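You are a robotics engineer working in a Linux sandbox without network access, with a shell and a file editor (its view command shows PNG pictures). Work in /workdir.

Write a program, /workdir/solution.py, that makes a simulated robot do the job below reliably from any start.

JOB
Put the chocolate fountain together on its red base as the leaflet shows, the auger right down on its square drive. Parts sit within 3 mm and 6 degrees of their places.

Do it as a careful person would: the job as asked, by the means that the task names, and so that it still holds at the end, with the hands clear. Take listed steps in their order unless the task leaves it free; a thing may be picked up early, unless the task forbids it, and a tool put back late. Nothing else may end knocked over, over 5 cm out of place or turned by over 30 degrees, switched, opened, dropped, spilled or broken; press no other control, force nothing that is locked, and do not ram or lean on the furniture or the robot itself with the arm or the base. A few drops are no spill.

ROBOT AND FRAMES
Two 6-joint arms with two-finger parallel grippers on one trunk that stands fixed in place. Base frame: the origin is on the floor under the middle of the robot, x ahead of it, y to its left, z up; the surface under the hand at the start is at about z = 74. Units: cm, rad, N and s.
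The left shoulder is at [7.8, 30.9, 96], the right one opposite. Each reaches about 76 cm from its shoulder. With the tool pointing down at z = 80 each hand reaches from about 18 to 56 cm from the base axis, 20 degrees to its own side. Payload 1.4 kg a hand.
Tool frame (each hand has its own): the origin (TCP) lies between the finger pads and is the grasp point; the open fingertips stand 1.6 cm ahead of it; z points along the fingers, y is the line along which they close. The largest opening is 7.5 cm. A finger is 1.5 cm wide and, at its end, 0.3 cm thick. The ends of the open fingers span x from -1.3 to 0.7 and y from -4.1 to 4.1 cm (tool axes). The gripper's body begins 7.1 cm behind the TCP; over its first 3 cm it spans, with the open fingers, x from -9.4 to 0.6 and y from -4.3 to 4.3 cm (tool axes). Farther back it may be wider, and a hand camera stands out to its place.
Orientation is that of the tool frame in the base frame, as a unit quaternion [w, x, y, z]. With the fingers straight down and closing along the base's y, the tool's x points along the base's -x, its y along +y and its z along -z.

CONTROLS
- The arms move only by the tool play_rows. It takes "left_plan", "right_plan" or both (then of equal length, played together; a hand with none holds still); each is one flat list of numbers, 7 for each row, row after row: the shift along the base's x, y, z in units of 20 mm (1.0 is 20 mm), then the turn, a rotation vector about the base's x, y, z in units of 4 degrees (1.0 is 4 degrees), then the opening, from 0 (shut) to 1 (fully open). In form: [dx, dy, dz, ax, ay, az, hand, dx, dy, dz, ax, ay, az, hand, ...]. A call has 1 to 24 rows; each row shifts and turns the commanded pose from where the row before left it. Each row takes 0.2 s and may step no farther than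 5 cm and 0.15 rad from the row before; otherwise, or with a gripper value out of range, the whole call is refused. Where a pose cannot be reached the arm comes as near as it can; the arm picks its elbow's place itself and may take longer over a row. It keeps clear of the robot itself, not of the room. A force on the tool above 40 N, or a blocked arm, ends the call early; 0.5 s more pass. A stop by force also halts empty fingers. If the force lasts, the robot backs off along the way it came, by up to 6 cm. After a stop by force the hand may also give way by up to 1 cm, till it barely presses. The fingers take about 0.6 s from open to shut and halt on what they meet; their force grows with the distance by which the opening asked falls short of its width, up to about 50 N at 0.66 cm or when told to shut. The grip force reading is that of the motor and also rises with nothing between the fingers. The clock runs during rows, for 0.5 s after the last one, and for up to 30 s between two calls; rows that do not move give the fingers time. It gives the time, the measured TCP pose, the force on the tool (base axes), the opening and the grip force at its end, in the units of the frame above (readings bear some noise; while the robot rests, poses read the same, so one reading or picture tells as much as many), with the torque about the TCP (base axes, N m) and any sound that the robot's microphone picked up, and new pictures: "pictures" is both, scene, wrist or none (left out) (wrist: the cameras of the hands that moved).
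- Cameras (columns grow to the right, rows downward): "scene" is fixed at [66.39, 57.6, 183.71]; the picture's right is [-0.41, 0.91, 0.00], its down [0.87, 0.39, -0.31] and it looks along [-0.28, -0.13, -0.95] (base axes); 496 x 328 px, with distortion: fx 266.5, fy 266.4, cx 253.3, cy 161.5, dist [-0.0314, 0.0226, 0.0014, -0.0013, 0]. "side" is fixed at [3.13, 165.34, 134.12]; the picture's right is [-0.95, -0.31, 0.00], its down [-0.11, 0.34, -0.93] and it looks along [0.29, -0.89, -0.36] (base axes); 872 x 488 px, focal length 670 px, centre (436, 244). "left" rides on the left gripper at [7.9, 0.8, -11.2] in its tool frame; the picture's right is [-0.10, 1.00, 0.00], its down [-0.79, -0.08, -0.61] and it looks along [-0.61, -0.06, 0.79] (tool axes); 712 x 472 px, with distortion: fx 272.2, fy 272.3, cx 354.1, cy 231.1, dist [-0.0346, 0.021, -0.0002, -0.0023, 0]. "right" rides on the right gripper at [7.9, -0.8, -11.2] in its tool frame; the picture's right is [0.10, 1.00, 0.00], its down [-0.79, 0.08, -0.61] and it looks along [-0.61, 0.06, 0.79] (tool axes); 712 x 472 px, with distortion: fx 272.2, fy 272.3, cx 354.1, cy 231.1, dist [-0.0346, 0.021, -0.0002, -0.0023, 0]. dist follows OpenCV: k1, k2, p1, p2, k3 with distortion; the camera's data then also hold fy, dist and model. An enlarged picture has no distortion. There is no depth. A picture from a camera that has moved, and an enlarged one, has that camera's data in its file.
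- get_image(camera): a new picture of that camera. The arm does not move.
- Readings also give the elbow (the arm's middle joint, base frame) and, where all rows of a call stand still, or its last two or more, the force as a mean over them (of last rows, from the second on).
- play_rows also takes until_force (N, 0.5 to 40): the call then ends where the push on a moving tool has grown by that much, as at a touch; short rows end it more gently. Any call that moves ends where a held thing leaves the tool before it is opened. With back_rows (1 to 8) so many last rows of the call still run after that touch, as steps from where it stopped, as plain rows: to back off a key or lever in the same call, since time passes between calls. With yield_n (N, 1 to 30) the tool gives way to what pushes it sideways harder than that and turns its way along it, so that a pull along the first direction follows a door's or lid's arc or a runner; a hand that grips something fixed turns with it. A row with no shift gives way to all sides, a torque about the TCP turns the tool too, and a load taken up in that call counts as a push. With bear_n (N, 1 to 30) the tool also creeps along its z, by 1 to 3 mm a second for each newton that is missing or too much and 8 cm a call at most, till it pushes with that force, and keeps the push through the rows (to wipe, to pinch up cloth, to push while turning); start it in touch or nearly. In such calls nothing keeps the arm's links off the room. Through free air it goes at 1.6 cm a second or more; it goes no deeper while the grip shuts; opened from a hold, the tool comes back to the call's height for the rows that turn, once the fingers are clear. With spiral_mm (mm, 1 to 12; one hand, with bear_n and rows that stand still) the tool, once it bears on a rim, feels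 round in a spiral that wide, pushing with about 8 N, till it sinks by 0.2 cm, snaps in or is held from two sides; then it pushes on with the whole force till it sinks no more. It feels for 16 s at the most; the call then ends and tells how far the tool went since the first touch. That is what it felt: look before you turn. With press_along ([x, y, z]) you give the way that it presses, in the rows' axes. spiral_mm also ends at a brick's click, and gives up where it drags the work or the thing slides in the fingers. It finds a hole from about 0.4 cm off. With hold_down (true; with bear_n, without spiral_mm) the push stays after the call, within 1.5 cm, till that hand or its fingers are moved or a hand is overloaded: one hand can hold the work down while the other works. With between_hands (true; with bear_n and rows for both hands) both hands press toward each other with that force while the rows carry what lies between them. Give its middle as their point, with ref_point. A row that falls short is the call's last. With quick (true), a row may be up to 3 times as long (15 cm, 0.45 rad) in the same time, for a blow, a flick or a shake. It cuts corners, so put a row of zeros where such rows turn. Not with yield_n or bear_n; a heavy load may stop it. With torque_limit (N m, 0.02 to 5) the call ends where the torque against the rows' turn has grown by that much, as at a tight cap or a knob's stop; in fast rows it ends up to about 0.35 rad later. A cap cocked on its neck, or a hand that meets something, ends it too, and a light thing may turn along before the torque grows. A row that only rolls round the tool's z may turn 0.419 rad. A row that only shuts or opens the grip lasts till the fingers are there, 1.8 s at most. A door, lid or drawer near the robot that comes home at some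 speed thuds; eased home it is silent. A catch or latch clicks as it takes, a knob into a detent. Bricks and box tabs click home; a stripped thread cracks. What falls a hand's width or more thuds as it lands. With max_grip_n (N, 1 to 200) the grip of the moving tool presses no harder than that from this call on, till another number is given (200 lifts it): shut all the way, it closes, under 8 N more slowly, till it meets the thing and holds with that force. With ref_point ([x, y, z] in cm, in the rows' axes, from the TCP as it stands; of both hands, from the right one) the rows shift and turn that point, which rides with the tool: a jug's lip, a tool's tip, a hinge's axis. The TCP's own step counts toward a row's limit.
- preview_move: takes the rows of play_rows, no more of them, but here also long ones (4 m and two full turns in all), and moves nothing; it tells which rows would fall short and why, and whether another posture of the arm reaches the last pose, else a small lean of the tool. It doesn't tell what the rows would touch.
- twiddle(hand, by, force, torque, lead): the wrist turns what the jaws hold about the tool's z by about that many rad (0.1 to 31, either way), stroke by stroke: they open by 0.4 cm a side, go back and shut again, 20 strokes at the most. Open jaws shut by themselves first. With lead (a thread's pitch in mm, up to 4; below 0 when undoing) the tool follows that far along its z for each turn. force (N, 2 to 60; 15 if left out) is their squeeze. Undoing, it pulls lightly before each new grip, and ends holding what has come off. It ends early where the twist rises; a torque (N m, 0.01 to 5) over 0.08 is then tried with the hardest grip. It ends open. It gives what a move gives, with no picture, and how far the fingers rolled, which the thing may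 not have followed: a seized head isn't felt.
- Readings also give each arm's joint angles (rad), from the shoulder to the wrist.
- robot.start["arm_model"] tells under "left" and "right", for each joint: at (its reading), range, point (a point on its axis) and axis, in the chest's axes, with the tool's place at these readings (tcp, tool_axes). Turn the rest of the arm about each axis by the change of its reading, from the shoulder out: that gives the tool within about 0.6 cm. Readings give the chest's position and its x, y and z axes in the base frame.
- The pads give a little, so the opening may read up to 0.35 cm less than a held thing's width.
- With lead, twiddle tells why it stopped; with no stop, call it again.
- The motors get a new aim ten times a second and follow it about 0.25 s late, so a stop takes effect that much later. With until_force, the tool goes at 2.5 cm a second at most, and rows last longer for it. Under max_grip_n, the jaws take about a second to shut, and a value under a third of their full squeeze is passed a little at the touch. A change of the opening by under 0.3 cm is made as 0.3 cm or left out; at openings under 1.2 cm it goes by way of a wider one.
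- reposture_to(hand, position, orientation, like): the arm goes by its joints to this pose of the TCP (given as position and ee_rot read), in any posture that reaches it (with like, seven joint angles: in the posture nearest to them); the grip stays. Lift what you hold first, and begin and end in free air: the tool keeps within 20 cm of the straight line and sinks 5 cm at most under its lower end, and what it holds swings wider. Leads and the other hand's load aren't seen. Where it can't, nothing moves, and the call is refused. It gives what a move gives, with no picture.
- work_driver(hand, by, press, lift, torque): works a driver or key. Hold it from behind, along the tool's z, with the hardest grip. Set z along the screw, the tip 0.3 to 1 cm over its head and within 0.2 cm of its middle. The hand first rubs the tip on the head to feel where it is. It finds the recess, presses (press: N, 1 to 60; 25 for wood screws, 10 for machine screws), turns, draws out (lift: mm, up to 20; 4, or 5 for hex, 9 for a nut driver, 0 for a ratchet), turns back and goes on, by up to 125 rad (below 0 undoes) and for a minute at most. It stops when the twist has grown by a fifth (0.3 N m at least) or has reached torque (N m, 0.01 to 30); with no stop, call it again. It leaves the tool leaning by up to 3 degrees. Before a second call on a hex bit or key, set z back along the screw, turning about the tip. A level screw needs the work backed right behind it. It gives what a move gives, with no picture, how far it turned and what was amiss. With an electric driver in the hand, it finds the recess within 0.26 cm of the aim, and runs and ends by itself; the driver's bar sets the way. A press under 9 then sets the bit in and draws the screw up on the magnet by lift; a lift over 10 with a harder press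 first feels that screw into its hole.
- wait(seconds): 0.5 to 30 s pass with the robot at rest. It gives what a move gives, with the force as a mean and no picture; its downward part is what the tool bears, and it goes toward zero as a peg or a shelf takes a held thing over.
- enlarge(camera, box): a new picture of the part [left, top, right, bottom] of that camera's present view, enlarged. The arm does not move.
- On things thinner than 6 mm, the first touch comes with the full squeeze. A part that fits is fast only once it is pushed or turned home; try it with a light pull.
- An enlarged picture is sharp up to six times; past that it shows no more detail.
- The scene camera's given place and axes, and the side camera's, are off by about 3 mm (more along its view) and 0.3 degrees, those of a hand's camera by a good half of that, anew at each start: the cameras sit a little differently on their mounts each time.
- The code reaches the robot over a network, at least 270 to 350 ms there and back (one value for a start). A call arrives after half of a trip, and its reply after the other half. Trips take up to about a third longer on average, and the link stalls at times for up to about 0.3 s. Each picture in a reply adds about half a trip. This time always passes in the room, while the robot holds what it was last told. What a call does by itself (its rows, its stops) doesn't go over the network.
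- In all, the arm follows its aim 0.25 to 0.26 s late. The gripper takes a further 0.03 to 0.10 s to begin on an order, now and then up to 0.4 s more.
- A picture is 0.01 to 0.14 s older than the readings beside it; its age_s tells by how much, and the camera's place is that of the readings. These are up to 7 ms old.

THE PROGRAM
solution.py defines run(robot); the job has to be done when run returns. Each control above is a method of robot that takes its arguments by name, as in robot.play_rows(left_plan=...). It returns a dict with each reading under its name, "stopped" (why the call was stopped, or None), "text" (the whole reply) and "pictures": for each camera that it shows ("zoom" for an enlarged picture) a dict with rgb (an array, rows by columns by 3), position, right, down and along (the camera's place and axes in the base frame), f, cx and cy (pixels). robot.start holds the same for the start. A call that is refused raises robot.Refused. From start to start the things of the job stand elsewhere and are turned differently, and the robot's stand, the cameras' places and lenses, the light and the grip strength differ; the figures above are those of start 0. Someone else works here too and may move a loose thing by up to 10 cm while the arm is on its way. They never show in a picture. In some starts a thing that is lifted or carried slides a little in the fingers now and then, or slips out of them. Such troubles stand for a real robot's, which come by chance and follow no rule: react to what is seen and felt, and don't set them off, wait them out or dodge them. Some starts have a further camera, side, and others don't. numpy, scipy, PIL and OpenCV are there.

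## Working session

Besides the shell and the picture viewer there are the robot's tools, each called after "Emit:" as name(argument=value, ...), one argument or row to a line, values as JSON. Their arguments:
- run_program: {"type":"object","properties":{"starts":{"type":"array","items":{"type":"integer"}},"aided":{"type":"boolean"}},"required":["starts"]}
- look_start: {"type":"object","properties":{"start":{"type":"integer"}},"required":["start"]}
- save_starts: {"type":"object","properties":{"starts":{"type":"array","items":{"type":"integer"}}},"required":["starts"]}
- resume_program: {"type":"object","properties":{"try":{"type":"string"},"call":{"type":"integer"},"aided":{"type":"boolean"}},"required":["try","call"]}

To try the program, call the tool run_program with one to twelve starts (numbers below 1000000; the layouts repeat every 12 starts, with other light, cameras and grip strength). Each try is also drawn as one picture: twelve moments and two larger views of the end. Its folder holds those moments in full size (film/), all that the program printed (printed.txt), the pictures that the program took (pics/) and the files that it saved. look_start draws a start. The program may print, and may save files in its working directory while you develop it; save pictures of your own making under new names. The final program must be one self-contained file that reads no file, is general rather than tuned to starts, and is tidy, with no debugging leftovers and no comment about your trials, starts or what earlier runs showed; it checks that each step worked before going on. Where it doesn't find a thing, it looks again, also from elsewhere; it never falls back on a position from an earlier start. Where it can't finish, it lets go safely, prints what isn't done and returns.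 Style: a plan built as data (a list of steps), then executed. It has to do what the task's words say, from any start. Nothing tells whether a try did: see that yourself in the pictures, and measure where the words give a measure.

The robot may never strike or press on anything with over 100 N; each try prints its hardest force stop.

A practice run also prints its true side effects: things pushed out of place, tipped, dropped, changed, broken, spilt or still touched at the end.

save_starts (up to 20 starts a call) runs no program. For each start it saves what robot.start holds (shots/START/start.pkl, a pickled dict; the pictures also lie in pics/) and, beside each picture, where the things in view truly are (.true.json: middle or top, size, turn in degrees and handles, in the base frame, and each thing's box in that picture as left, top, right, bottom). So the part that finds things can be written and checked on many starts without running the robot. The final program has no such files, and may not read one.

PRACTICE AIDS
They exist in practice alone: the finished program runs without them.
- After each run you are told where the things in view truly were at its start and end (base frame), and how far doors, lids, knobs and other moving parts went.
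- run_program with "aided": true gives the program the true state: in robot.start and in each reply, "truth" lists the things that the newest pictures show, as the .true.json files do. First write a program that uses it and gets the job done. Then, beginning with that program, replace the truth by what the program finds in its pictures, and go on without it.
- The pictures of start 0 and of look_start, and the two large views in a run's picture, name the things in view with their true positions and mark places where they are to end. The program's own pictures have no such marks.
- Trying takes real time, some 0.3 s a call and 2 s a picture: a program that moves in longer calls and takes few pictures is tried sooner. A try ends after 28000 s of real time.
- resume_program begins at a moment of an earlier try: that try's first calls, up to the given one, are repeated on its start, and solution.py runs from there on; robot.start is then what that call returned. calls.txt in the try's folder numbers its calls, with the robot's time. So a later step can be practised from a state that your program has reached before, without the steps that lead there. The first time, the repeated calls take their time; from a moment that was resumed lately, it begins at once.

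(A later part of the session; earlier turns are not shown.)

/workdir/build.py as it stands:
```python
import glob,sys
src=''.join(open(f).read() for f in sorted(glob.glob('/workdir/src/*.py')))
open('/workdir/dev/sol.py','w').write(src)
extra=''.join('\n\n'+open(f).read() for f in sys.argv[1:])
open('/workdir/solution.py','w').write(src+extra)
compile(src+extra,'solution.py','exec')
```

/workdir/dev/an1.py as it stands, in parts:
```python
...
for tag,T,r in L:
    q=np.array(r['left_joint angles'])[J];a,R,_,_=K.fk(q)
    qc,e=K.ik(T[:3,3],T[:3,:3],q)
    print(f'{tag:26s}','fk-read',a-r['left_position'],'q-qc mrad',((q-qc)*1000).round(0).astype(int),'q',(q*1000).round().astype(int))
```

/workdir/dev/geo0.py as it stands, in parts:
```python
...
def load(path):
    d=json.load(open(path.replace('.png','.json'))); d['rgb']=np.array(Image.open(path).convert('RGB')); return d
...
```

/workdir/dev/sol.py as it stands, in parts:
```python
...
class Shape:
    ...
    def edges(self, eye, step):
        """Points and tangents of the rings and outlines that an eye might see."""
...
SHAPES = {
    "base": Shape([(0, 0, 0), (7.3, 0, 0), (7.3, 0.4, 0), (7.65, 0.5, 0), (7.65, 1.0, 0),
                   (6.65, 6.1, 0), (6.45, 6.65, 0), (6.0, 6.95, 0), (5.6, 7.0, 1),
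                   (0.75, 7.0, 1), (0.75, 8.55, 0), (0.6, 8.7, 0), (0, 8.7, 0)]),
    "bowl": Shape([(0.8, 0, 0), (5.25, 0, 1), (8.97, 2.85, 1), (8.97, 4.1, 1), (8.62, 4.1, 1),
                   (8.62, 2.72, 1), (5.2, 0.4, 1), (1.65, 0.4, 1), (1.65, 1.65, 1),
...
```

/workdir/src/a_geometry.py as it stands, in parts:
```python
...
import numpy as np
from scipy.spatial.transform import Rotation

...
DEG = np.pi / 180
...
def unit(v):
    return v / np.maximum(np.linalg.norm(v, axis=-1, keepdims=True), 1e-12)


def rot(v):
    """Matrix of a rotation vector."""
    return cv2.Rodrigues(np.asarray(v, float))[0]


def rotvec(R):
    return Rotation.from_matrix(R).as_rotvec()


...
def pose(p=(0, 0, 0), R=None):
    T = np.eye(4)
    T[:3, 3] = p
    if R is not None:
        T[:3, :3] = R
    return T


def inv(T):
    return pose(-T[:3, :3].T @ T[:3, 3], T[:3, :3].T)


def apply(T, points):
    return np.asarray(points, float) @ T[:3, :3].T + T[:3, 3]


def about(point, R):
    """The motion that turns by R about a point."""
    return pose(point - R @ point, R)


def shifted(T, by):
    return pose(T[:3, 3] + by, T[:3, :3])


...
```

View /workdir/pics/m1.png

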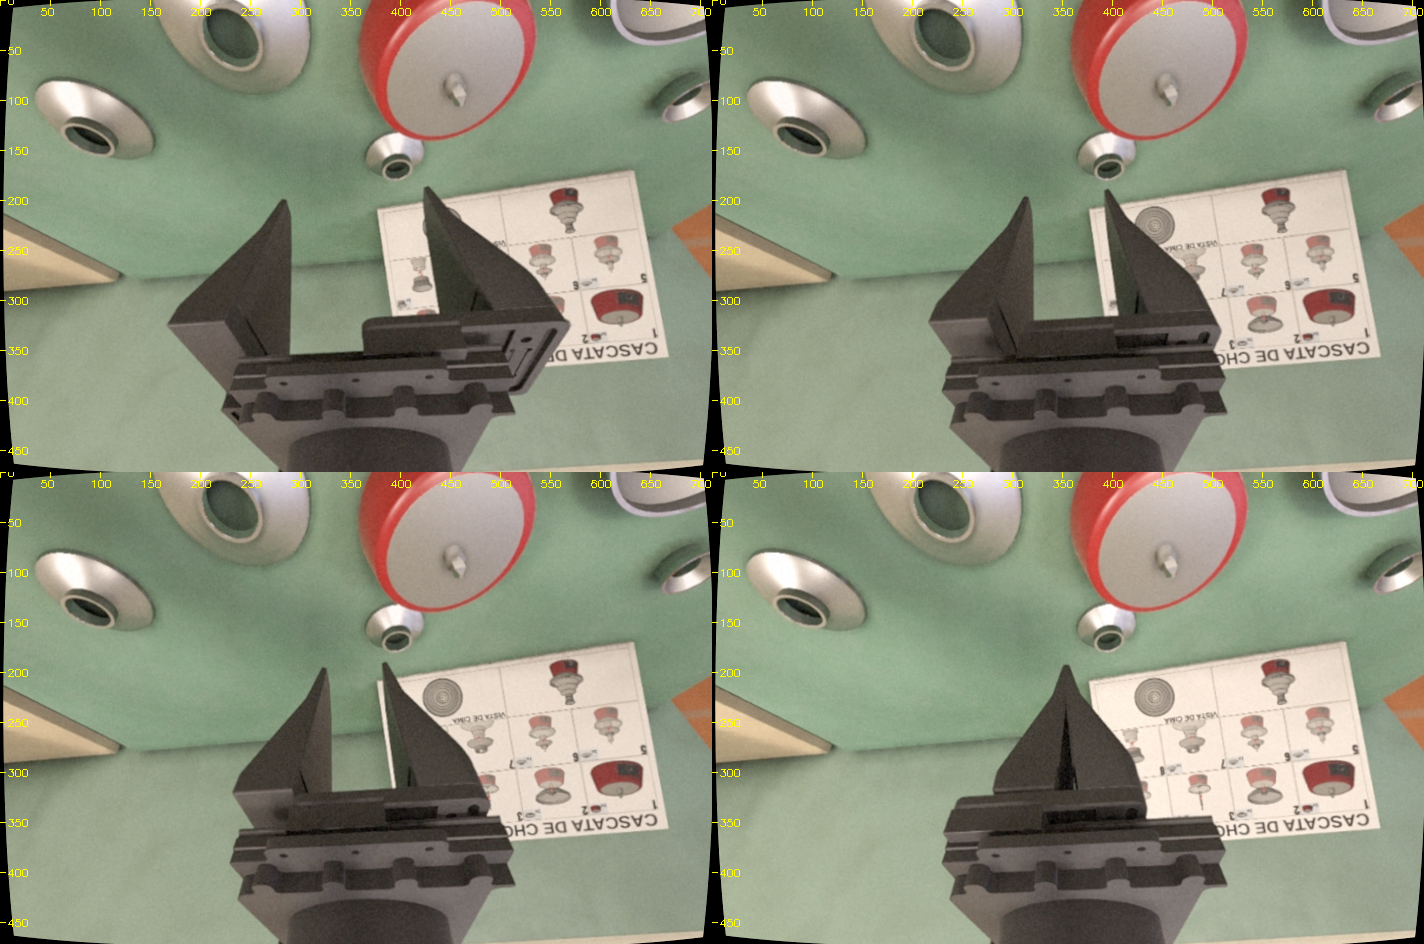

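```bash
cd /workdir; sed -i 's/^from scipy.spatial.transform import Rotation/from scipy.spatial import ConvexHull\nfrom scipy.spatial.transform import Rotation/' src/a_geometry.py
cat > src/c_vision.py <<'EOF'


# ------------------------------------------------------------------ vision

class Solid:
    """A convex piece of the gripper that blocks the view."""

    def __init__(self, corners):
        self.planes = ConvexHull(corners).equations

    def hides(self, eye, points):
        start = self.planes[:, :3] @ eye + self.planes[:, 3]
        slope = (points - eye) @ self.planes[:, :3].T
        share = -start / np.where(abs(slope) < 1e-9, 1e-9, slope)
        enter = np.where(slope < 0, share, 0).max(1)
        leave = np.where(slope >= 0, share, 1).min(1)
        return np.maximum(enter, 0) < np.minimum(leave, 1)


def gripper_solids(width):
    half = width / 2
    outline = [(0.8, 0.45, 1.75), (-0.9, 0.45, 1.75), (0.8, 2.65, -5.9), (-6.5, 2.65, -5.9)]
    fingers = [Solid([(x, side * (half + y), z) for x, thick, z in outline for y in (-0.08, thick)])
               for side in (-1, 1)]
    body = Solid([(x, y, z) for x in (-9.4, 0.8) for y in (-5, 5) for z in (-20, -5.85)])
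    wide = Solid([(x, y, z) for x in (-9.4, 0.8) for y in (-half - 2.7, half + 2.7)
                  for z in (-7.5, -5.85)])
    return fingers + [body, wide]


class View:
    """A picture without distortion, with the camera's pose and what blocks its view."""

    BINS = 8

    def __init__(self, picture, blockers=()):
        self.blockers = list(blockers)
        axes = np.array([picture["right"], picture["down"], picture["along"]], float).T
        self.pose = pose(picture["position"], Rotation.from_matrix(axes).as_matrix())
        self.f = float(picture["f"])
        self.centre = np.array([picture["cx"], picture["cy"]], float) - 0.5
        image = picture["rgb"].astype(np.float32)
        self.size = np.array(image.shape[1::-1])
        valid = np.ones(image.shape[:2], np.float32)
        if picture.get("dist") is not None:
            (cx, cy), f = self.centre, self.f
            source = np.array([[f, 0, cx], [0, picture.get("fy", f), cy], [0, 0, 1]])
            target = np.array([[f, 0, cx], [0, f, cy], [0, 0, 1]])
            maps = cv2.initUndistortRectifyMap(source, np.array(picture["dist"], float), None,
                                               target, tuple(map(int, self.size)), cv2.CV_32FC1)
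            image = cv2.remap(image, *maps, cv2.INTER_CUBIC, borderMode=cv2.BORDER_REPLICATE)
            valid = cv2.remap(valid, *maps, cv2.INTER_LINEAR)
        self.valid = cv2.erode((valid > 0.9).astype(np.uint8), np.ones((5, 5), np.uint8),
                               borderValue=0) > 0
        self.rgb = np.clip(image, 0, 255)
        self.image = cv2.GaussianBlur(16 * np.sqrt(self.rgb + 12), (0, 0), 0.6)
        across = np.linalg.norm(self.image[:, 2:] - self.image[:, :-2], axis=2)
        self.grain = 1.2 + 0.75 * float(np.percentile(across, 40))
        self._maps = None

    @property
    def eye(self):
        return self.pose[:3, 3]

    def project(self, points):
        q = (np.asarray(points, float) - self.eye) @ self.pose[:3, :3]
        return self.centre + self.f * q[..., :2] / np.maximum(q[..., 2:], 1e-3)

    def rays(self, pixels):
        flat = (np.asarray(pixels, float) - self.centre) / self.f
        return unit(np.concatenate([flat, np.ones_like(flat[..., :1])], -1) @ self.pose[:3, :3].T)

    def on_level(self, pixels, z):
        rays = self.rays(pixels)
        return self.eye + rays * (z - self.eye[2]) / rays[..., 2:]

    def shows(self, pixels):
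        at = np.round(pixels).astype(int)
        inside = ((at >= 0) & (at < self.size)).all(1)
        inside[inside] = self.valid[at[inside, 1], at[inside, 0]]
        return inside

    def edge_maps(self):
        """For each direction, how clearly an edge runs across it at each pixel (0 to 1)."""
        if self._maps is None:
            smooth = cv2.GaussianBlur(self.image, (0, 0), 0.8)
            gx, gy = (cv2.Sobel(smooth, -1, *order) / 4 for order in ((1, 0), (0, 1)))
            xx, xy, yy = (gx * gx).sum(2), (gx * gy).sum(2), (gy * gy).sum(2)
            power = [np.sqrt(np.maximum(c * c * xx + 2 * c * s * xy + s * s * yy, 0))
                     for a in np.arange(self.BINS) * np.pi / self.BINS
                     for c, s in [(np.float32(np.cos(a)), np.float32(np.sin(a)))]]
            self._maps = []
            for k in range(self.BINS):
                clear = np.maximum(power[k] - 1.6 * power[(k + self.BINS // 2) % self.BINS], 0)
                clear = clear * clear / (clear * clear + (2 * self.grain) ** 2) * self.valid
                self._maps.append(cv2.GaussianBlur(clear.astype(np.float32), (0, 0), 0.9))
        return self._maps

    def find_edges(self, pixels, normals, reach):
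        """Offsets and weights of the strongest edges along each normal."""
        steps = np.arange(-reach - 1.5, reach + 1.6, 0.5)
        tangents = normals[:, ::-1] * [1, -1]
        line = pixels[:, None] + steps[None, :, None] * normals[:, None]
        profile = sum(cv2.remap(self.image, (line + k * tangents[:, None]).astype(np.float32),
                                None, cv2.INTER_LINEAR, borderMode=cv2.BORDER_REPLICATE)
                      for k in (-1.3, 0, 1.3)) / 3
        slope = np.linalg.norm(profile[:, 3:] - profile[:, :-3], axis=2)
        left, mid, right = slope[:, :-2], slope[:, 1:-1], slope[:, 2:]
        peak = (mid > left) & (mid >= right)
        offsets = (steps[1:-4] + 0.75
                   + 0.25 * (left - right) / np.minimum(left + right - 2 * mid, -1e-6) * peak)
        return offsets, peak * mid ** 3 / (mid ** 3 + (1.6 * self.grain) ** 3)


def outline(view, parts, others=(), spacing=3.0, most=700):
    """Points and tangents of the edges of some placed parts that are in plain view."""
    points, tangents = [], []
    for shape, T in parts:
        eye = apply(inv(T), view.eye)
        distance = np.linalg.norm(eye - [0, 0, shape.height / 2])
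        p, t = shape.edges(eye, max(0.08, spacing * distance / view.f))
        points.append(apply(T, p))
        tangents.append(t @ T[:3, :3].T)
    points, tangents = np.vstack(points), np.vstack(tangents)
    keep = view.shows(view.project(points)) & ((points - view.eye) @ view.pose[:3, 2] > 1)
    points, tangents = points[keep], tangents[keep]
    for shape, T in [*parts, *others, *view.blockers]:
        keep = ~shape.hides(apply(inv(T), view.eye), apply(inv(T), points))
        points, tangents = points[keep], tangents[keep]
    pick = np.unique(np.linspace(0, len(points) - 1, min(most, len(points))).astype(int))
    return points[pick], tangents[pick]


def in_picture(view, points, tangents):
    pixels = view.project(points)
    return pixels, unit(view.project(points + 0.01 * tangents) - pixels)[:, ::-1] * [1, -1]


def best_shifts(view, pixels, normals, reach, count):
    """The picture shifts under which an outline lies best on the picture's edges."""
    maps, side = view.edge_maps(), 2 * reach + 1
    bins = np.round(np.arctan2(normals[:, 1], normals[:, 0]) / np.pi * view.BINS).astype(int)
    total = np.zeros((side, side), np.float32)
    for (x, y), k in zip(np.round(pixels).astype(int) - reach, bins % view.BINS):
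        patch = maps[k][max(y, 0):max(y + side, 0), max(x, 0):max(x + side, 0)]
        top, left = max(-y, 0), max(-x, 0)
        total[top:top + patch.shape[0], left:left + patch.shape[1]] += patch
    ys, xs = np.nonzero(total >= cv2.dilate(total, np.ones((5, 5), np.uint8)))
    order = np.argsort(-total[ys, xs])[:count]
    return [(total[ys[i], xs[i]] / len(pixels), np.array([xs[i], ys[i]]) - reach) for i in order]


class Fit:
    """The rigid motion that lays the edges of some parts on a picture's edges.

    The prior is a list of (point, shift covariance, turn covariance about that point).
    """

    def __init__(self, view, parts, prior, others=()):
        self.view, self.start, self.others = view, list(parts), list(others)
        self.pivot = np.mean([apply(T, [0, 0, s.height / 2]) for s, T in parts], 0)
        self.spread = 1e-10 * np.eye(6)
        for point, shift, turn in prior:
            lever = np.vstack([np.cross(np.eye(3), self.pivot - point).T, np.eye(3)])
            self.spread[:3, :3] += shift
            self.spread += lever @ turn @ lever.T
        self.stiff = np.linalg.inv(self.spread)
        self.twist, self.support, self.count = np.zeros(6), 0.0, 0
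        self.doubt = self.spread

    @property
    def motion(self):
        return shifted(about(self.pivot, rot(self.twist[3:])), self.twist[:3])

    @property
    def parts(self):
        return [(shape, self.motion @ T) for shape, T in self.start]

    def slopes(self, points):
        """Derivative of each point's pixel by the twist."""
        view = self.view
        q = (points - view.eye) @ view.pose[:3, :3]
        by_shift = view.f / q[:, 2, None, None] * (
            view.pose[:3, :2].T - (q[:, :2] / q[:, 2:])[:, :, None] * view.pose[:3, 2])
        arm = points - self.pivot - self.twist[:3]
        return np.concatenate([by_shift, np.cross(arm[:, None], by_shift)], 2)

    def pull(self, points, normals, targets, weigh, steps):
        """Move the outline toward its target pixels."""
        own = apply(inv(self.motion), points)
        for _ in range(steps):
            moved = apply(self.motion, own)
            gap, weight = weigh(((targets - self.view.project(moved)) * normals).sum(1))
            slope = np.einsum("ni,nij->nj", normals, self.slopes(moved))
            weighted = slope.T * weight * min(1.0, 120 / len(points))
            self.doubt = np.linalg.inv(weighted @ slope + self.stiff)
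            self.twist = self.twist + self.doubt @ (weighted @ gap - self.stiff @ self.twist)

    def refine(self, widths=(2.5, 1.6, 1.0, 0.7)):
        for width in widths:
            points, tangents = outline(self.view, self.parts, self.others)
            self.count, self.support = len(points), 0.0
            if self.count < 12:
                return self
            pixels, normals = in_picture(self.view, points, tangents)
            offsets, strength = self.view.find_edges(pixels, normals, np.ceil(2.5 * width))

            def weigh(moved):
                gaps = offsets + moved[:, None]
                liking = strength * np.exp(-0.5 * (gaps / width) ** 2)
                best = np.arange(len(gaps)), liking.argmax(1)
                self.support = float(liking[best].mean())
                return gaps[best], liking[best] / width ** 2

            self.pull(points, normals, pixels, weigh, 4)
        return self

    @property
    def merit(self):
        surprise = self.twist @ self.stiff @ self.twist
        return self.support * min(1, self.count / 60) - 0.003 * surprise

    def search(self, tries=3):
        """Look for the parts all over the prior's spread, then refine."""
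        view, origin, seeds = self.view, self.twist.copy(), []
        points, _ = outline(view, self.parts, self.others)
        if len(points) < 12:
            return self
        slope = self.slopes(points)
        middle = slope.mean(0)
        image_spread = middle @ self.spread @ middle.T
        reach = int(np.clip(3 * np.sqrt(np.linalg.eigvalsh(image_spread)[-1]), 3, 150))
        gain = self.spread @ middle.T @ np.linalg.inv(image_spread + 1e-6 * np.eye(2))
        values, vectors = np.linalg.eigh(self.spread - gain @ middle @ self.spread)
        root = vectors * np.sqrt(np.maximum(values, 0))
        _, blur, ways = np.linalg.svd(slope.reshape(-1, 6) @ root / np.sqrt(len(points)),
                                      full_matrices=False)
        ranges = [np.linspace(-2, 2, 2 * int(min(most, b / 1.5)) + 1) * (b >= 1.5)
                  for b, most in zip(blur, (3, 1))]
        for a in ranges[0]:
            for b in ranges[1]:
                self.twist = origin + root @ (a * ways[0] + b * ways[1])
                points, tangents = outline(view, self.parts, self.others, most=250)
                if len(points) >= 12:
                    pixels, normals = in_picture(view, points, tangents)
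                    seeds += [(score, self.twist, points, pixels + shift, normals)
                              for score, shift in best_shifts(view, pixels, normals, reach, 2)]
        best = None
        for _, twist, points, targets, normals in sorted(seeds, key=lambda s: -s[0])[:tries]:
            self.twist = twist
            self.pull(points, normals, targets, lambda gap: (gap, np.full(len(gap), 0.2)), 4)
            self.refine()
            if best is None or self.merit > best[0]:
                best = (self.merit, self.twist, self.support, self.count, self.doubt)
        if best is not None:
            _, self.twist, self.support, self.count, self.doubt = best
        return self


def spread(point, shift=0.0, turn=0.0):
    """One term of a prior, from standard deviations along the base's axes."""
    return (np.asarray(point, float), np.diag(np.broadcast_to(shift, 3) ** 2.0),
            np.diag(np.broadcast_to(turn, 3) ** 2.0))
EOF
python3 build.py
cat > dev/util.py <<'EOF'
import sys,pickle,json,time,glob,os
sys.path.insert(0,'/workdir/dev')
from sol import *
from PIL import Image
np.set_printoptions(suppress=True,linewidth=200,precision=2)
NAMES={'fountain base':'base','fountain bowl':'bowl','fountain auger':'auger','fountain tower':'tower','large fountain tier':'large','middle fountain tier':'middle','small fountain tier':'small','fountain crown':'crown'}
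def true_things(lst):
    out={}
    for t in lst:
        n=NAMES.get(t['name'])
        if n and t['tilt']<3: out[n]=pose([*t['centre'][:2],t['foot_top_z'][0]],rot([0,0,t['yaw']*DEG]))
    return out
def read_pose(r,side):
    q=r[side+'_ee_rot']; return pose(r[side+'_position'],Rotation.from_quat([q[1],q[2],q[3],q[0]]).as_matrix())
def draw(view,parts,im=None,col=(255,0,255),k=1,others=()):
    if im is None: im=cv2.resize(view.rgb.astype(np.uint8),None,fx=k,fy=k,interpolation=cv2.INTER_CUBIC)
    if parts:
        p,_=outline(view,parts,others,most=3000)
        for a in (view.project(p)+.5)*k-.5: cv2.circle(im,tuple((a*16).astype(int)),8,col,-1,cv2.LINE_AA,4)
    return im
def tile(ims,out,cols=2,scale=1):
    H=max(i.shape[0] for i in ims);W=max(i.shape[1] for i in ims);M=np.zeros((H*((len(ims)+cols-1)//cols),W*cols,3),np.uint8)
    for k,i in enumerate(ims): M[k//cols*H:k//cols*H+i.shape[0],k%cols*W:k%cols*W+i.shape[1]]=i
    if scale!=1: M=cv2.resize(M,None,fx=scale,fy=scale,interpolation=cv2.INTER_AREA)
    Image.fromarray(M).save(out)
def start_of(i):
    s=pickle.load(open(f'/workdir/shots/{i}/start.pkl','rb')); L={}
    for f in glob.glob(f'/workdir/shots/{i}/pics/*.true.json'):
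        for t in json.load(open(f))['things']: L[t['name']]=t
    s['truth']=list(L.values()); return s
def wrist_view(r,side):
    T=read_pose(r,side); return View(r['pictures'][side],[(s,T) for s in gripper_solids(r[side+'_width'])])
EOF
cat > dev/an2.py <<'EOF'
from util import *
ims=[]
for i in range(12):
  s=start_of(i);W=true_things(s['truth'])
  for side in('left','right'):
    v=wrist_view(s,side);T=read_pose(s,side);t0=time.time()
    f=Fit(v,[(SHAPES[n],P) for n,P in W.items() if n!='auger'],[spread(T[:3,3],0.7,2.5*DEG)]).search()
    Tt=inv(f.motion)@T; E=inv(T)@Tt
    print(i,side,f'sup {f.support:.2f} n {f.count} grain {v.grain:.1f}','dp',Tt[:3,3]-T[:3,3],'drot(base)',rotvec(Tt[:3,:3]@T[:3,:3].T)/DEG,'tool',E[:3,3],rotvec(E[:3,:3])/DEG,f'{time.time()-t0:.1f}s')
    ims.append(draw(v,f.parts))
tile(ims[:6],'/workdir/pics/m1.png',2)
EOF
cd dev; python3 an2.py
```

```text
0 left sup 0.70 n 700 grain 3.0 dp [-0.13  0.01  0.2 ] drot(base) [ 0.97 -0.26 -0.19] tool [ 0.13  0.01 -0.2 ] [-0.96 -0.26  0.2 ] 0.4s
0 right sup 0.70 n 447 grain 2.2 dp [-0.1   0.81 -0.55] drot(base) [ 0.43 -2.91  0.01] tool [0.1  0.81 0.55] [-0.42 -2.91 -0.02] 0.2s
1 left sup 0.61 n 700 grain 2.0 dp [ 0.5  -2.05 -0.27] drot(base) [-1.82  2.8  -1.87] tool [-0.5  -2.05  0.26] [1.8  2.8  1.89] 0.3s
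1 right sup 0.47 n 547 grain 2.4 dp [ 0.48 -2.1  -0.11] drot(base) [-2.19  0.93 -1.22] tool [-0.46 -2.11  0.08] [2.22 0.92 1.18] 0.3s
2 left sup 0.70 n 650 grain 2.2 dp [-0.13  0.45 -0.16] drot(base) [0.22 1.71 1.13] tool [0.13 0.45 0.15] [-0.22  1.7  -1.16] 0.3s
2 right sup 0.73 n 700 grain 2.5 dp [-0.18  0.34  0.08] drot(base) [ 0.6  -1.58  1.85] tool [ 0.17  0.34 -0.08] [-0.62 -1.59 -1.84] 0.3s
3 left sup 0.73 n 647 grain 2.1 dp [-0.05 -0.    0.04] drot(base) [-1.1  -0.31  0.47] tool [ 0.05 -0.01 -0.04] [ 1.09 -0.33 -0.47] 0.3s
3 right sup 0.79 n 700 grain 2.6 dp [ 0.13 -0.89 -0.1 ] drot(base) [-1.83  2.68  0.4 ] tool [-0.13 -0.89  0.08] [ 1.82  2.69 -0.35] 0.3s
4 left sup 0.71 n 563 grain 2.5 dp [-0.15 -0.01  0.29] drot(base) [ 0.12  0.44 -0.31] tool [ 0.15 -0.01 -0.28] [-0.13  0.43  0.31] 0.3s
4 right sup 0.58 n 658 grain 1.9 dp [-0.24 -0.52  0.09] drot(base) [-3.68 -0.85  0.53] tool [ 0.24 -0.52 -0.1 ] [ 3.68 -0.82 -0.57] 0.2s
5 left sup 0.72 n 366 grain 3.2 dp [ 0.47 -0.55 -0.3 ] drot(base) [-3.51  2.08 -0.02] tool [-0.47 -0.56  0.29] [3.51 2.08 0.07] 0.2s
5 right sup 0.71 n 700 grain 3.0 dp [0.05 0.72 0.03] drot(base) [ 0.04 -3.03  0.18] tool [-0.05  0.72 -0.03] [-0.02 -3.03 -0.22] 0.3s
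6 left sup 0.61 n 256 grain 2.5 dp [-0.18 -0.05  0.55] drot(base) [1.21 0.01 1.87] tool [ 0.18 -0.05 -0.55] [-1.2   0.02 -1.88] 0.2s
6 right sup 0.80 n 600 grain 2.5 dp [-0.02 -0.13 -0.38] drot(base) [-0.84 -0.89  3.4 ] tool [ 0.03 -0.13  0.38] [ 0.78 -0.88 -3.41] 0.3s
7 left sup 0.62 n 485 grain 3.0 dp [-0.72 -0.2   0.45] drot(base) [0.47 0.39 1.73] tool [ 0.72 -0.2  -0.46] [-0.5   0.39 -1.73] 0.3s
7 right sup 0.72 n 700 grain 2.9 dp [ 0.16 -0.61 -0.4 ] drot(base) [-0.4   1.27 -0.36] tool [-0.16 -0.62  0.39] [0.4  1.27 0.38] 0.3s
8 left sup 0.67 n 499 grain 2.2 dp [-0.53 -0.57 -0.2 ] drot(base) [-3.29 -3.66  1.11] tool [ 0.52 -0.57  0.2 ] [ 3.29 -3.67 -1.05] 0.3s
8 right sup 0.48 n 471 grain 2.3 dp [ 0.19 -0.55 -0.6 ] drot(base) [-2.13 -0.08  5.29] tool [-0.17 -0.55  0.6 ] [ 2.03 -0.09 -5.33] 0.2s
9 left sup 0.76 n 700 grain 2.7 dp [-0.41 -0.12  0.07] drot(base) [ 0.18 -0.61  3.88] tool [ 0.4  -0.13 -0.07] [-0.22 -0.57 -3.88] 0.3s
9 right sup 0.66 n 603 grain 2.1 dp [-0.09  0.17  0.2 ] drot(base) [ 0.11 -1.97  3.53] tool [ 0.09  0.17 -0.19] [-0.1  -1.92 -3.56] 0.3s
10 left sup 0.70 n 700 grain 2.2 dp [-0.26 -0.16  0.11] drot(base) [-0.35 -2.31 -3.84] tool [ 0.26 -0.16 -0.11] [ 0.35 -2.25  3.87] 0.3s
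10 right sup 0.75 n 700 grain 2.0 dp [ 0.16 -0.3  -0.13] drot(base) [-0.89  0.34  3.96] tool [-0.16 -0.3   0.13] [ 0.83  0.35 -3.98] 0.3s
11 left sup 0.72 n 364 grain 2.4 dp [-0.47 -0.2   0.19] drot(base) [0.77 2.56 0.36] tool [ 0.47 -0.19 -0.18] [-0.78  2.56 -0.33] 0.2s
11 right sup 0.85 n 700 grain 2.4 dp [-0.13  0.18 -0.08] drot(base) [ 0.12 -0.72  2.02] tool [0.13 0.18 0.08] [-0.14 -0.72 -2.01] 0.3s
```

View /workdir/pics/m1.png

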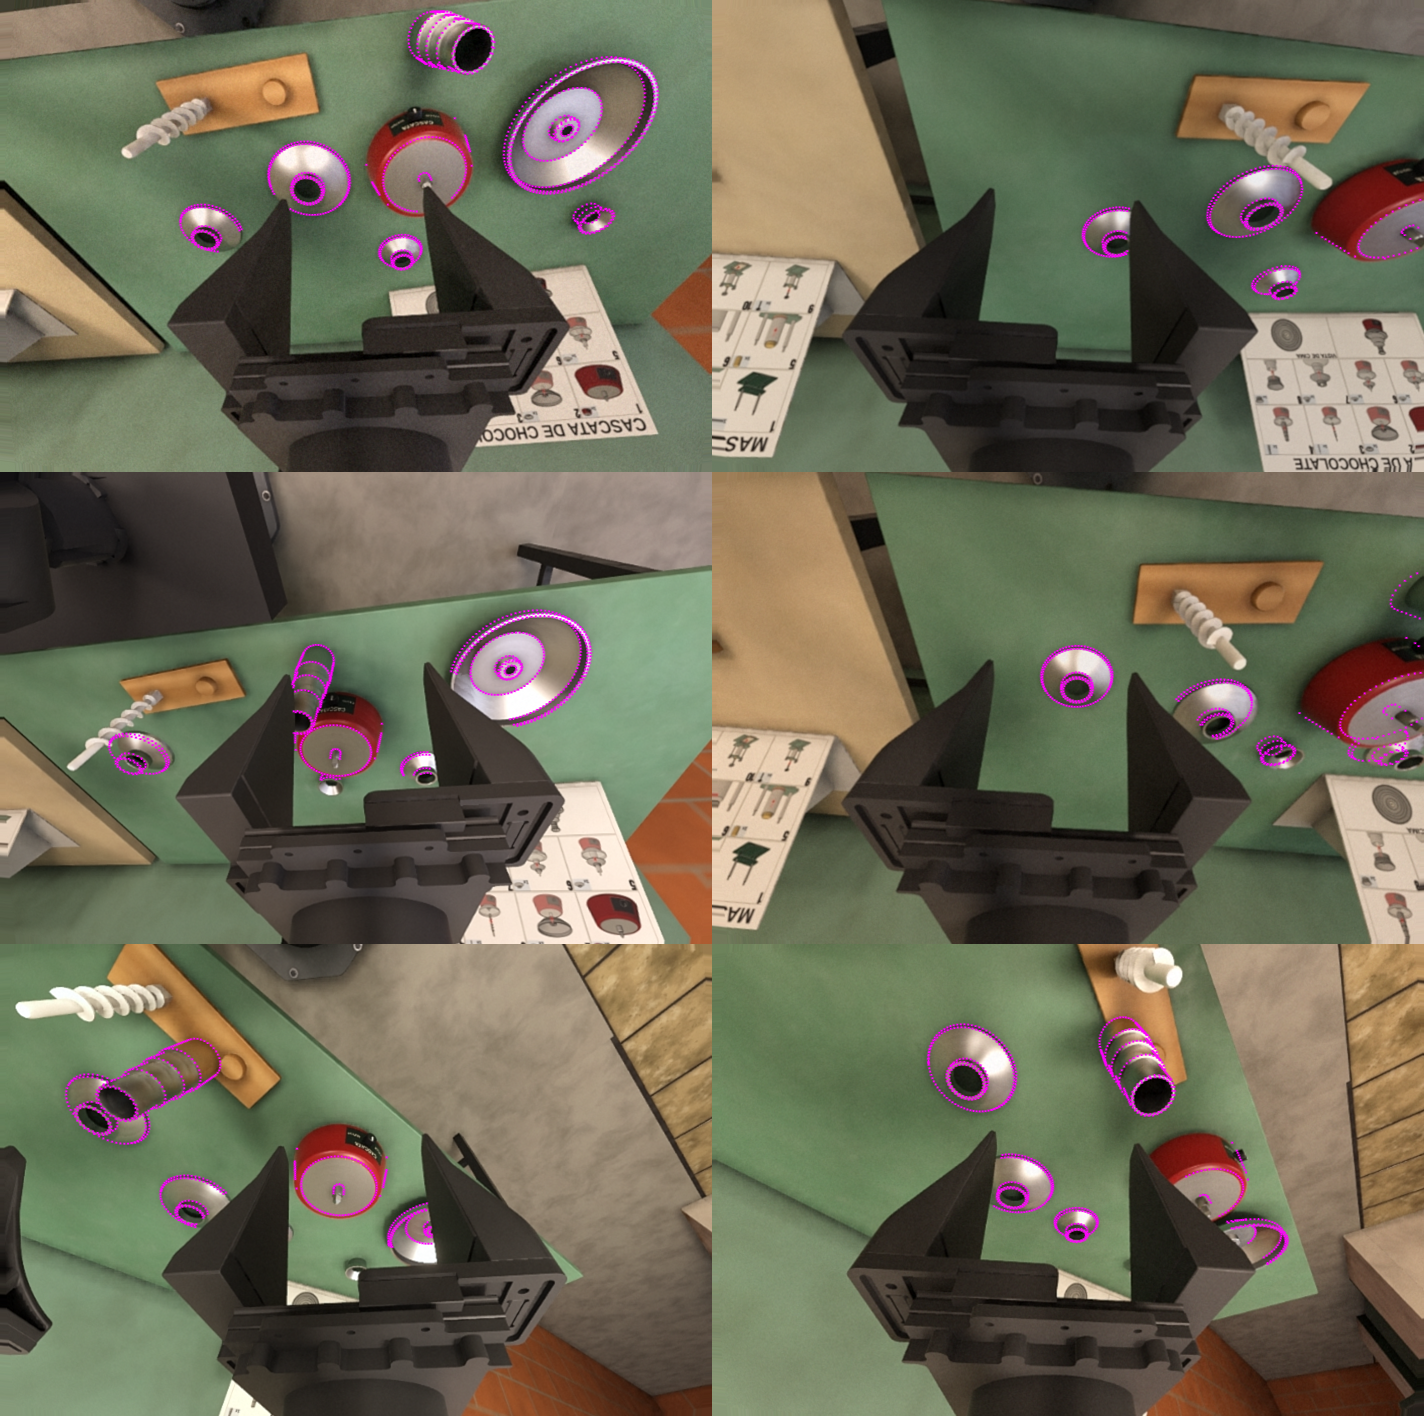

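```bash
cd /workdir/dev; python3 - <<'EOF'
import re
s=open('util.py').read()
s=s.replace("rot([0,0,t['yaw']*DEG]))\n","rot([0,0,t['yaw']*DEG]))@pose([0,0.4*(n=='base'),0])\n")
open('util.py','w').write(s)
EOF
cat > an3.py <<'EOF'
from util import *
st,L=pickle.load(open(sys.argv[1],'rb')); side=sys.argv[2] if len(sys.argv)>2 else 'left'
W=true_things(st['truth']); out=[]; E=np.eye(4); ims=[]
for tag,Tc,r in L:
    if side not in r.get('pictures',{}): continue
    W.update(true_things(r['truth']))
    v=wrist_view(r,side);T=read_pose(r,side)
    M0=T@inv(E)@inv(T)
    f=Fit(v,[(SHAPES[n],M0@P) for n,P in W.items() if n!='auger'],[spread(T[:3,3],0.7,2.5*DEG)]).search(8)
    Tt=inv(f.motion@M0)@T; E2=inv(T)@Tt
    if f.support>.55: E=E2
    sd=np.sqrt(np.diag(f.doubt))
    print(f'{tag:24s} {f.support:.2f} {f.count}','dp',Tt[:3,3]-T[:3,3],'dr',rotvec(Tt[:3,:3]@T[:3,:3].T)/DEG,'tool',E2[:3,3],rotvec(E2[:3,:3])/DEG,'sd %.2f'%(sd[3:].max()/DEG))
    out.append((tag,Tc,T,Tt,np.array(r[side+'_joint angles']),f.support,f.doubt,f.pivot))
pickle.dump((st,out),open(sys.argv[1].replace('log.pkl','true_'+side+'.pkl'),'wb'))
EOF
python3 an3.py ../runs/007_start0/log.pkl
cat > exp2.py <<'EOF'
import pickle
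def run(robot):
    LOG=[]
    st=robot.start; side='left'
    def rd(r):
        q=r[side+'_ee_rot']; return pose(r[side+'_position'],Rotation.from_quat([q[1],q[2],q[3],q[0]]).as_matrix())
    cmd=[rd(st)]
    def tool(az,tilt): return rot([0,0,az*DEG])@rot([0,-tilt*DEG,0])@np.diag([-1.,1,-1])
    def go(T,tag,pic=None,still=2,g=1.0,**kw):
        d=T[:3,3]-cmd[0][:3,3]; w=rotvec(T[:3,:3]@cmd[0][:3,:3].T)
        n=int(max(1,np.ceil(np.linalg.norm(d)/2.5),np.ceil(np.linalg.norm(w)/0.12)))
        rows=[list(d/n/2)+list(w/n/DEG/4)+[g]]*n+[[0]*6+[g]]*still
        a=dict(left_plan=[float(x) for r in rows for x in r],**kw)
        if pic: a['pictures']=pic
        r=robot.play_rows(**a); cmd[0]=T; M=rd(r)
        LOG.append((tag,T,r)); return r
    rng=np.random.default_rng(0)
    go(pose([34,14,98],tool(0,10)),'A','wrist')
    for k in range(36):
        az=rng.uniform(-60,25); t=rng.uniform(0,45)
        look=np.array([58,5,76])+rng.normal(0,4,3)*[1,1,0]
        back=10+t*0.25+rng.uniform(0,8)
        p=look-back*np.array([np.cos(az*DEG),np.sin(az*DEG),0]); p[2]=rng.uniform(90,97)
        if t>25: p[2]-=2
        p[1]=max(p[1],4)
        go(pose(p,tool(az,t)),f'P {p.round()} {az:.0f} {t:.0f}','wrist')
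    pickle.dump((st,LOG),open('log.pkl','wb'))
EOF
cd ..; python3 build.py dev/exp2.py
```

```text
A                        0.77 700 dp [-0.28  0.01  0.17] dr [ 1.02 -0.08  0.3 ] tool [ 0.21  0.01 -0.26] [-1.06 -0.08  0.07] sd 0.13
zero                     0.78 700 dp [-0.3   0.    0.18] dr [ 1.03 -0.12  0.3 ] tool [ 0.22  0.01 -0.27] [-1.07 -0.12  0.07] sd 0.13
ax0 1                    0.77 700 dp [-0.31  0.02  0.16] dr [ 1.03 -0.11  0.33] tool [ 0.24  0.03 -0.25] [-1.08 -0.1   0.04] sd 0.13
ax0 1                    0.76 700 dp [-0.33  0.04  0.17] dr [ 1.04 -0.14  0.33] tool [ 0.25  0.04 -0.27] [-1.09 -0.14  0.04] sd 0.13
ax0 -1                   0.77 700 dp [-0.29 -0.    0.16] dr [ 1.03 -0.07  0.28] tool [ 0.21 -0.   -0.25] [-1.06 -0.07  0.08] sd 0.13
ax0 -1                   0.75 700 dp [-0.23 -0.08  0.16] dr [ 0.99 -0.01  0.18] tool [ 0.17 -0.08 -0.23] [-0.99 -0.01  0.16] sd 0.13
ax1 1                    0.76 700 dp [-0.23 -0.17  0.14] dr [ 0.97 -0.05  0.07] tool [ 0.16 -0.17 -0.21] [-0.94 -0.05  0.26] sd 0.13
ax1 1                    0.77 700 dp [-0.23 -0.15  0.17] dr [ 0.97 -0.05  0.11] tool [ 0.16 -0.14 -0.24] [-0.95 -0.06  0.23] sd 0.13
ax1 -1                   0.76 700 dp [-0.25 -0.08  0.16] dr [ 0.98 -0.06  0.22] tool [ 0.18 -0.07 -0.24] [-0.99 -0.07  0.12] sd 0.13
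ax1 -1                   0.76 700 dp [-0.3   0.04  0.14] dr [ 0.98 -0.06  0.31] tool [ 0.24  0.04 -0.24] [-1.03 -0.06  0.03] sd 0.13
ax2 1                    0.76 700 dp [-0.31  0.03  0.14] dr [ 0.98 -0.08  0.3 ] tool [ 0.25  0.03 -0.23] [-1.03 -0.08  0.04] sd 0.13
ax2 1                    0.77 700 dp [-0.3   0.04  0.13] dr [ 0.98 -0.08  0.3 ] tool [ 0.24  0.04 -0.22] [-1.03 -0.09  0.04] sd 0.13
ax2 -1                   0.77 700 dp [-0.28  0.01  0.14] dr [ 0.99 -0.07  0.34] tool [ 0.22  0.01 -0.22] [-1.04 -0.07  0.01] sd 0.13
ax2 -1                   0.77 700 dp [-0.29  0.01  0.15] dr [ 0.98 -0.07  0.33] tool [ 0.22  0.01 -0.23] [-1.03 -0.07  0.02] sd 0.13
P [42, 44, 96] 0 0       0.78 700 dp [-0.09  0.01  0.16] dr [ 0.93 -0.25 -0.13] tool [ 0.09  0.01 -0.16] [-0.92 -0.25  0.15] sd 0.13
P [36, 44, 92] 0 0       0.78 700 dp [-0.06 -0.23  0.13] dr [ 0.88 -0.25 -0.33] tool [ 0.06 -0.23 -0.12] [-0.88 -0.25  0.33] sd 0.11
P [36, 44, 92] 50 0      0.77 700 dp [ 0.   -0.23  0.03] dr [ 0.84 -0.11 -0.41] tool [ 0.18 -0.16 -0.03] [-0.47 -0.71  0.41] sd 0.08
P [36, 44, 92] -50 0     0.81 624 dp [-0.12  0.05  0.22] dr [ 0.75 -0.35 -0.05] tool [ 0.12 -0.06 -0.22] [-0.75  0.34  0.04] sd 0.11
P [44, 44, 92] 0 20      0.77 700 dp [-0.21 -0.23  0.16] dr [ 1.03 -0.06  0.02] tool [ 0.14 -0.23 -0.23] [-0.98 -0.04  0.33] sd 0.11
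P [50, 50, 90] 0 35      0.80 222 dp [-0.45 -0.24 -0.03] dr [ 0.73 -0.61 -0.02] tool [ 0.39 -0.23 -0.23] [-0.59 -0.62  0.42] sd 0.41
P [52, 45, 88] 0 50      0.82 243 dp [-0.5  -0.02  0.02] dr [ 0.58 -0.36  0.57] tool [ 0.32 -0.02 -0.39] [-0.81 -0.36  0.06] sd 2.23
P [48, 60, 90] 40 30     0.76 573 dp [-0.14 -0.46 -0.06] dr [ 0.31 -0.02  0.16] tool [ 0.37 -0.27 -0.15] [-0.28 -0.21 -0.02] sd 0.12
P [46, 70, 88] 45 30     0.77 486 dp [-0.07 -0.46 -0.24] dr [0.11 0.25 0.34] tool [ 0.45 -0.28  0.01] [-0.39  0.1  -0.16] sd 0.11
P [42, 44, 96] 0 20      0.74 700 dp [-0.36 -0.02  0.09] dr [ 0.92 -0.34  0.42] tool [ 0.31 -0.01 -0.2 ] [-1.   -0.36 -0.08] sd 0.14
P [48, 30, 90] 0 30      0.81 413 dp [-0.33 -0.1   0.26] dr [ 1.05 -0.77  0.53] tool [ 0.15 -0.11 -0.39] [-1.17 -0.77  0.09] sd 0.12
P [55, 25, 86] 0 35      0.76 232 dp [-0.31 -0.11  0.24] dr [ 1.1  -0.63  0.53] tool [ 0.12 -0.12 -0.37] [-1.21 -0.63  0.19] sd 0.16
P [50, 30, 100] 0 25     0.79 260 dp [-0.21 -0.33  0.18] dr [ 1.39 -0.46  0.29] tool [ 0.12 -0.33 -0.25] [-1.38 -0.47  0.3 ] sd 0.33
P [45, 28, 92] -40 20    0.77 340 dp [-0.03  0.13  0.06] dr [ 1.24 -0.46  0.08] tool [ 0.08  0.08 -0.09] [-1.21  0.42  0.33] sd 0.30
P [45, 32, 92] 40 20     0.72 700 dp [-0.12 -0.39  0.25] dr [ 1.08 -0.73 -0.05] tool [ 0.23 -0.23 -0.35] [-0.33 -1.24  0.19] sd 0.11
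P [42, 44, 96] 0 20      0.74 700 dp [-0.31 -0.21  0.1 ] dr [ 1.   -0.36  0.13] tool [ 0.26 -0.2  -0.21] [-0.98 -0.38  0.22] sd 0.13
g0.7                     0.75 700 dp [-0.31 -0.2   0.11] dr [ 1.01 -0.36  0.14] tool [ 0.26 -0.2  -0.21] [-0.99 -0.37  0.21] sd 0.13
g0.55                    0.74 700 dp [-0.32 -0.19  0.11] dr [ 1.   -0.37  0.15] tool [ 0.27 -0.19 -0.21] [-0.99 -0.39  0.2 ] sd 0.13
g0.4                     0.75 700 dp [-0.32 -0.19  0.11] dr [ 1.01 -0.36  0.16] tool [ 0.26 -0.19 -0.21] [-1.   -0.38  0.19] sd 0.13
g0.13                    0.74 700 dp [-0.32 -0.18  0.11] dr [ 1.01 -0.34  0.17] tool [ 0.27 -0.18 -0.22] [-1.   -0.35  0.19] sd 0.13
g0.0                     0.74 700 dp [-0.32 -0.18  0.1 ] dr [ 1.   -0.35  0.15] tool [ 0.26 -0.18 -0.21] [-0.99 -0.36  0.2 ] sd 0.13
```

Emit:
run_program(
  starts=[8,10],
  aided=true,
)

```text
start 8: the program ran to its end; ended at 97 s after 37 calls; force stops 0; side effects: none; picture: runs/008_start8/film.png
truly, at the start (base frame, cm): fountain base middle [46.9, 8.8, 79.1], turned -134.0 degrees; fountain bowl middle [65.7, 29.3, 76.1], turned 164.0 degrees; fountain auger middle [27.2, -6.2, 83.2], turned -164.0 degrees; fountain tower middle [33.1, -24.3, 76.2], turned 177.0 degrees; large fountain tier middle [54.5, -17.1, 75.6], turned 119.0 degrees; middle fountain tier middle [24.2, -22.1, 75.6], turned 136.0 degrees; small fountain tier middle [68.8, 2.8, 75.6], turned -6.0 degrees; fountain crown middle [79.8, 19.3, 75.3], turned -39.0 degrees; peg board middle [32.0, -4.9, 75.1], turned -164.0 degrees
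truly, at the end (base frame, cm): fountain base middle [46.9, 8.8, 79.1], turned -134.0 degrees; fountain bowl middle [65.7, 29.3, 76.1], turned 164.0 degrees; fountain auger middle [27.2, -6.2, 83.2], turned -164.0 degrees; fountain tower middle [33.1, -24.3, 76.2], turned 177.0 degrees; large fountain tier middle [54.5, -17.1, 75.6], turned 119.0 degrees; middle fountain tier middle [24.2, -22.1, 75.6], turned 136.0 degrees; small fountain tier middle [68.8, 2.8, 75.6], turned -6.0 degrees; fountain crown middle [79.8, 19.3, 75.3], turned -39.0 degrees; peg board middle [32.0, -4.9, 75.1], turned -164.0 degrees

start 10: the program ran to its end; ended at 95 s after 37 calls; force stops 0; side effects: fountain tower on the floor; picture: runs/008_start10/film.png
truly, at the start (base frame, cm): fountain base middle [51.1, 6.9, 79.1], turned -136.0 degrees; fountain bowl middle [63.6, 27.8, 76.1], turned -84.0 degrees; fountain auger middle [26.9, -7.4, 83.2], turned -160.0 degrees; fountain tower middle [41.0, 17.0, 81.7], turned 178.0 degrees; large fountain tier middle [48.6, -17.8, 75.6], turned 52.0 degrees; middle fountain tier middle [36.9, -30.7, 75.6], turned 127.0 degrees; small fountain tier middle [63.9, -3.8, 75.6], turned 174.0 degrees; fountain crown middle [73.0, 8.0, 75.3], turned -134.0 degrees; peg board middle [31.6, -5.7, 75.1], turned -160.0 degrees
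truly, at the end (base frame, cm): fountain base middle [51.1, 6.9, 79.1], turned -136.0 degrees; fountain bowl middle [63.6, 27.8, 76.1], turned -84.0 degrees; fountain auger middle [26.9, -7.4, 83.2], turned -160.0 degrees; fountain tower middle [49.8, 40.5, 2.2], turned -149.0 degrees; large fountain tier middle [48.6, -17.8, 75.6], turned 52.0 degrees; middle fountain tier middle [36.9, -30.7, 75.6], turned 127.0 degrees; small fountain tier middle [63.9, -3.8, 75.6], turned 174.0 degrees; fountain crown middle [73.0, 8.0, 75.3], turned -134.0 degrees; peg board middle [31.6, -5.7, 75.1], turned -160.0 degrees
```

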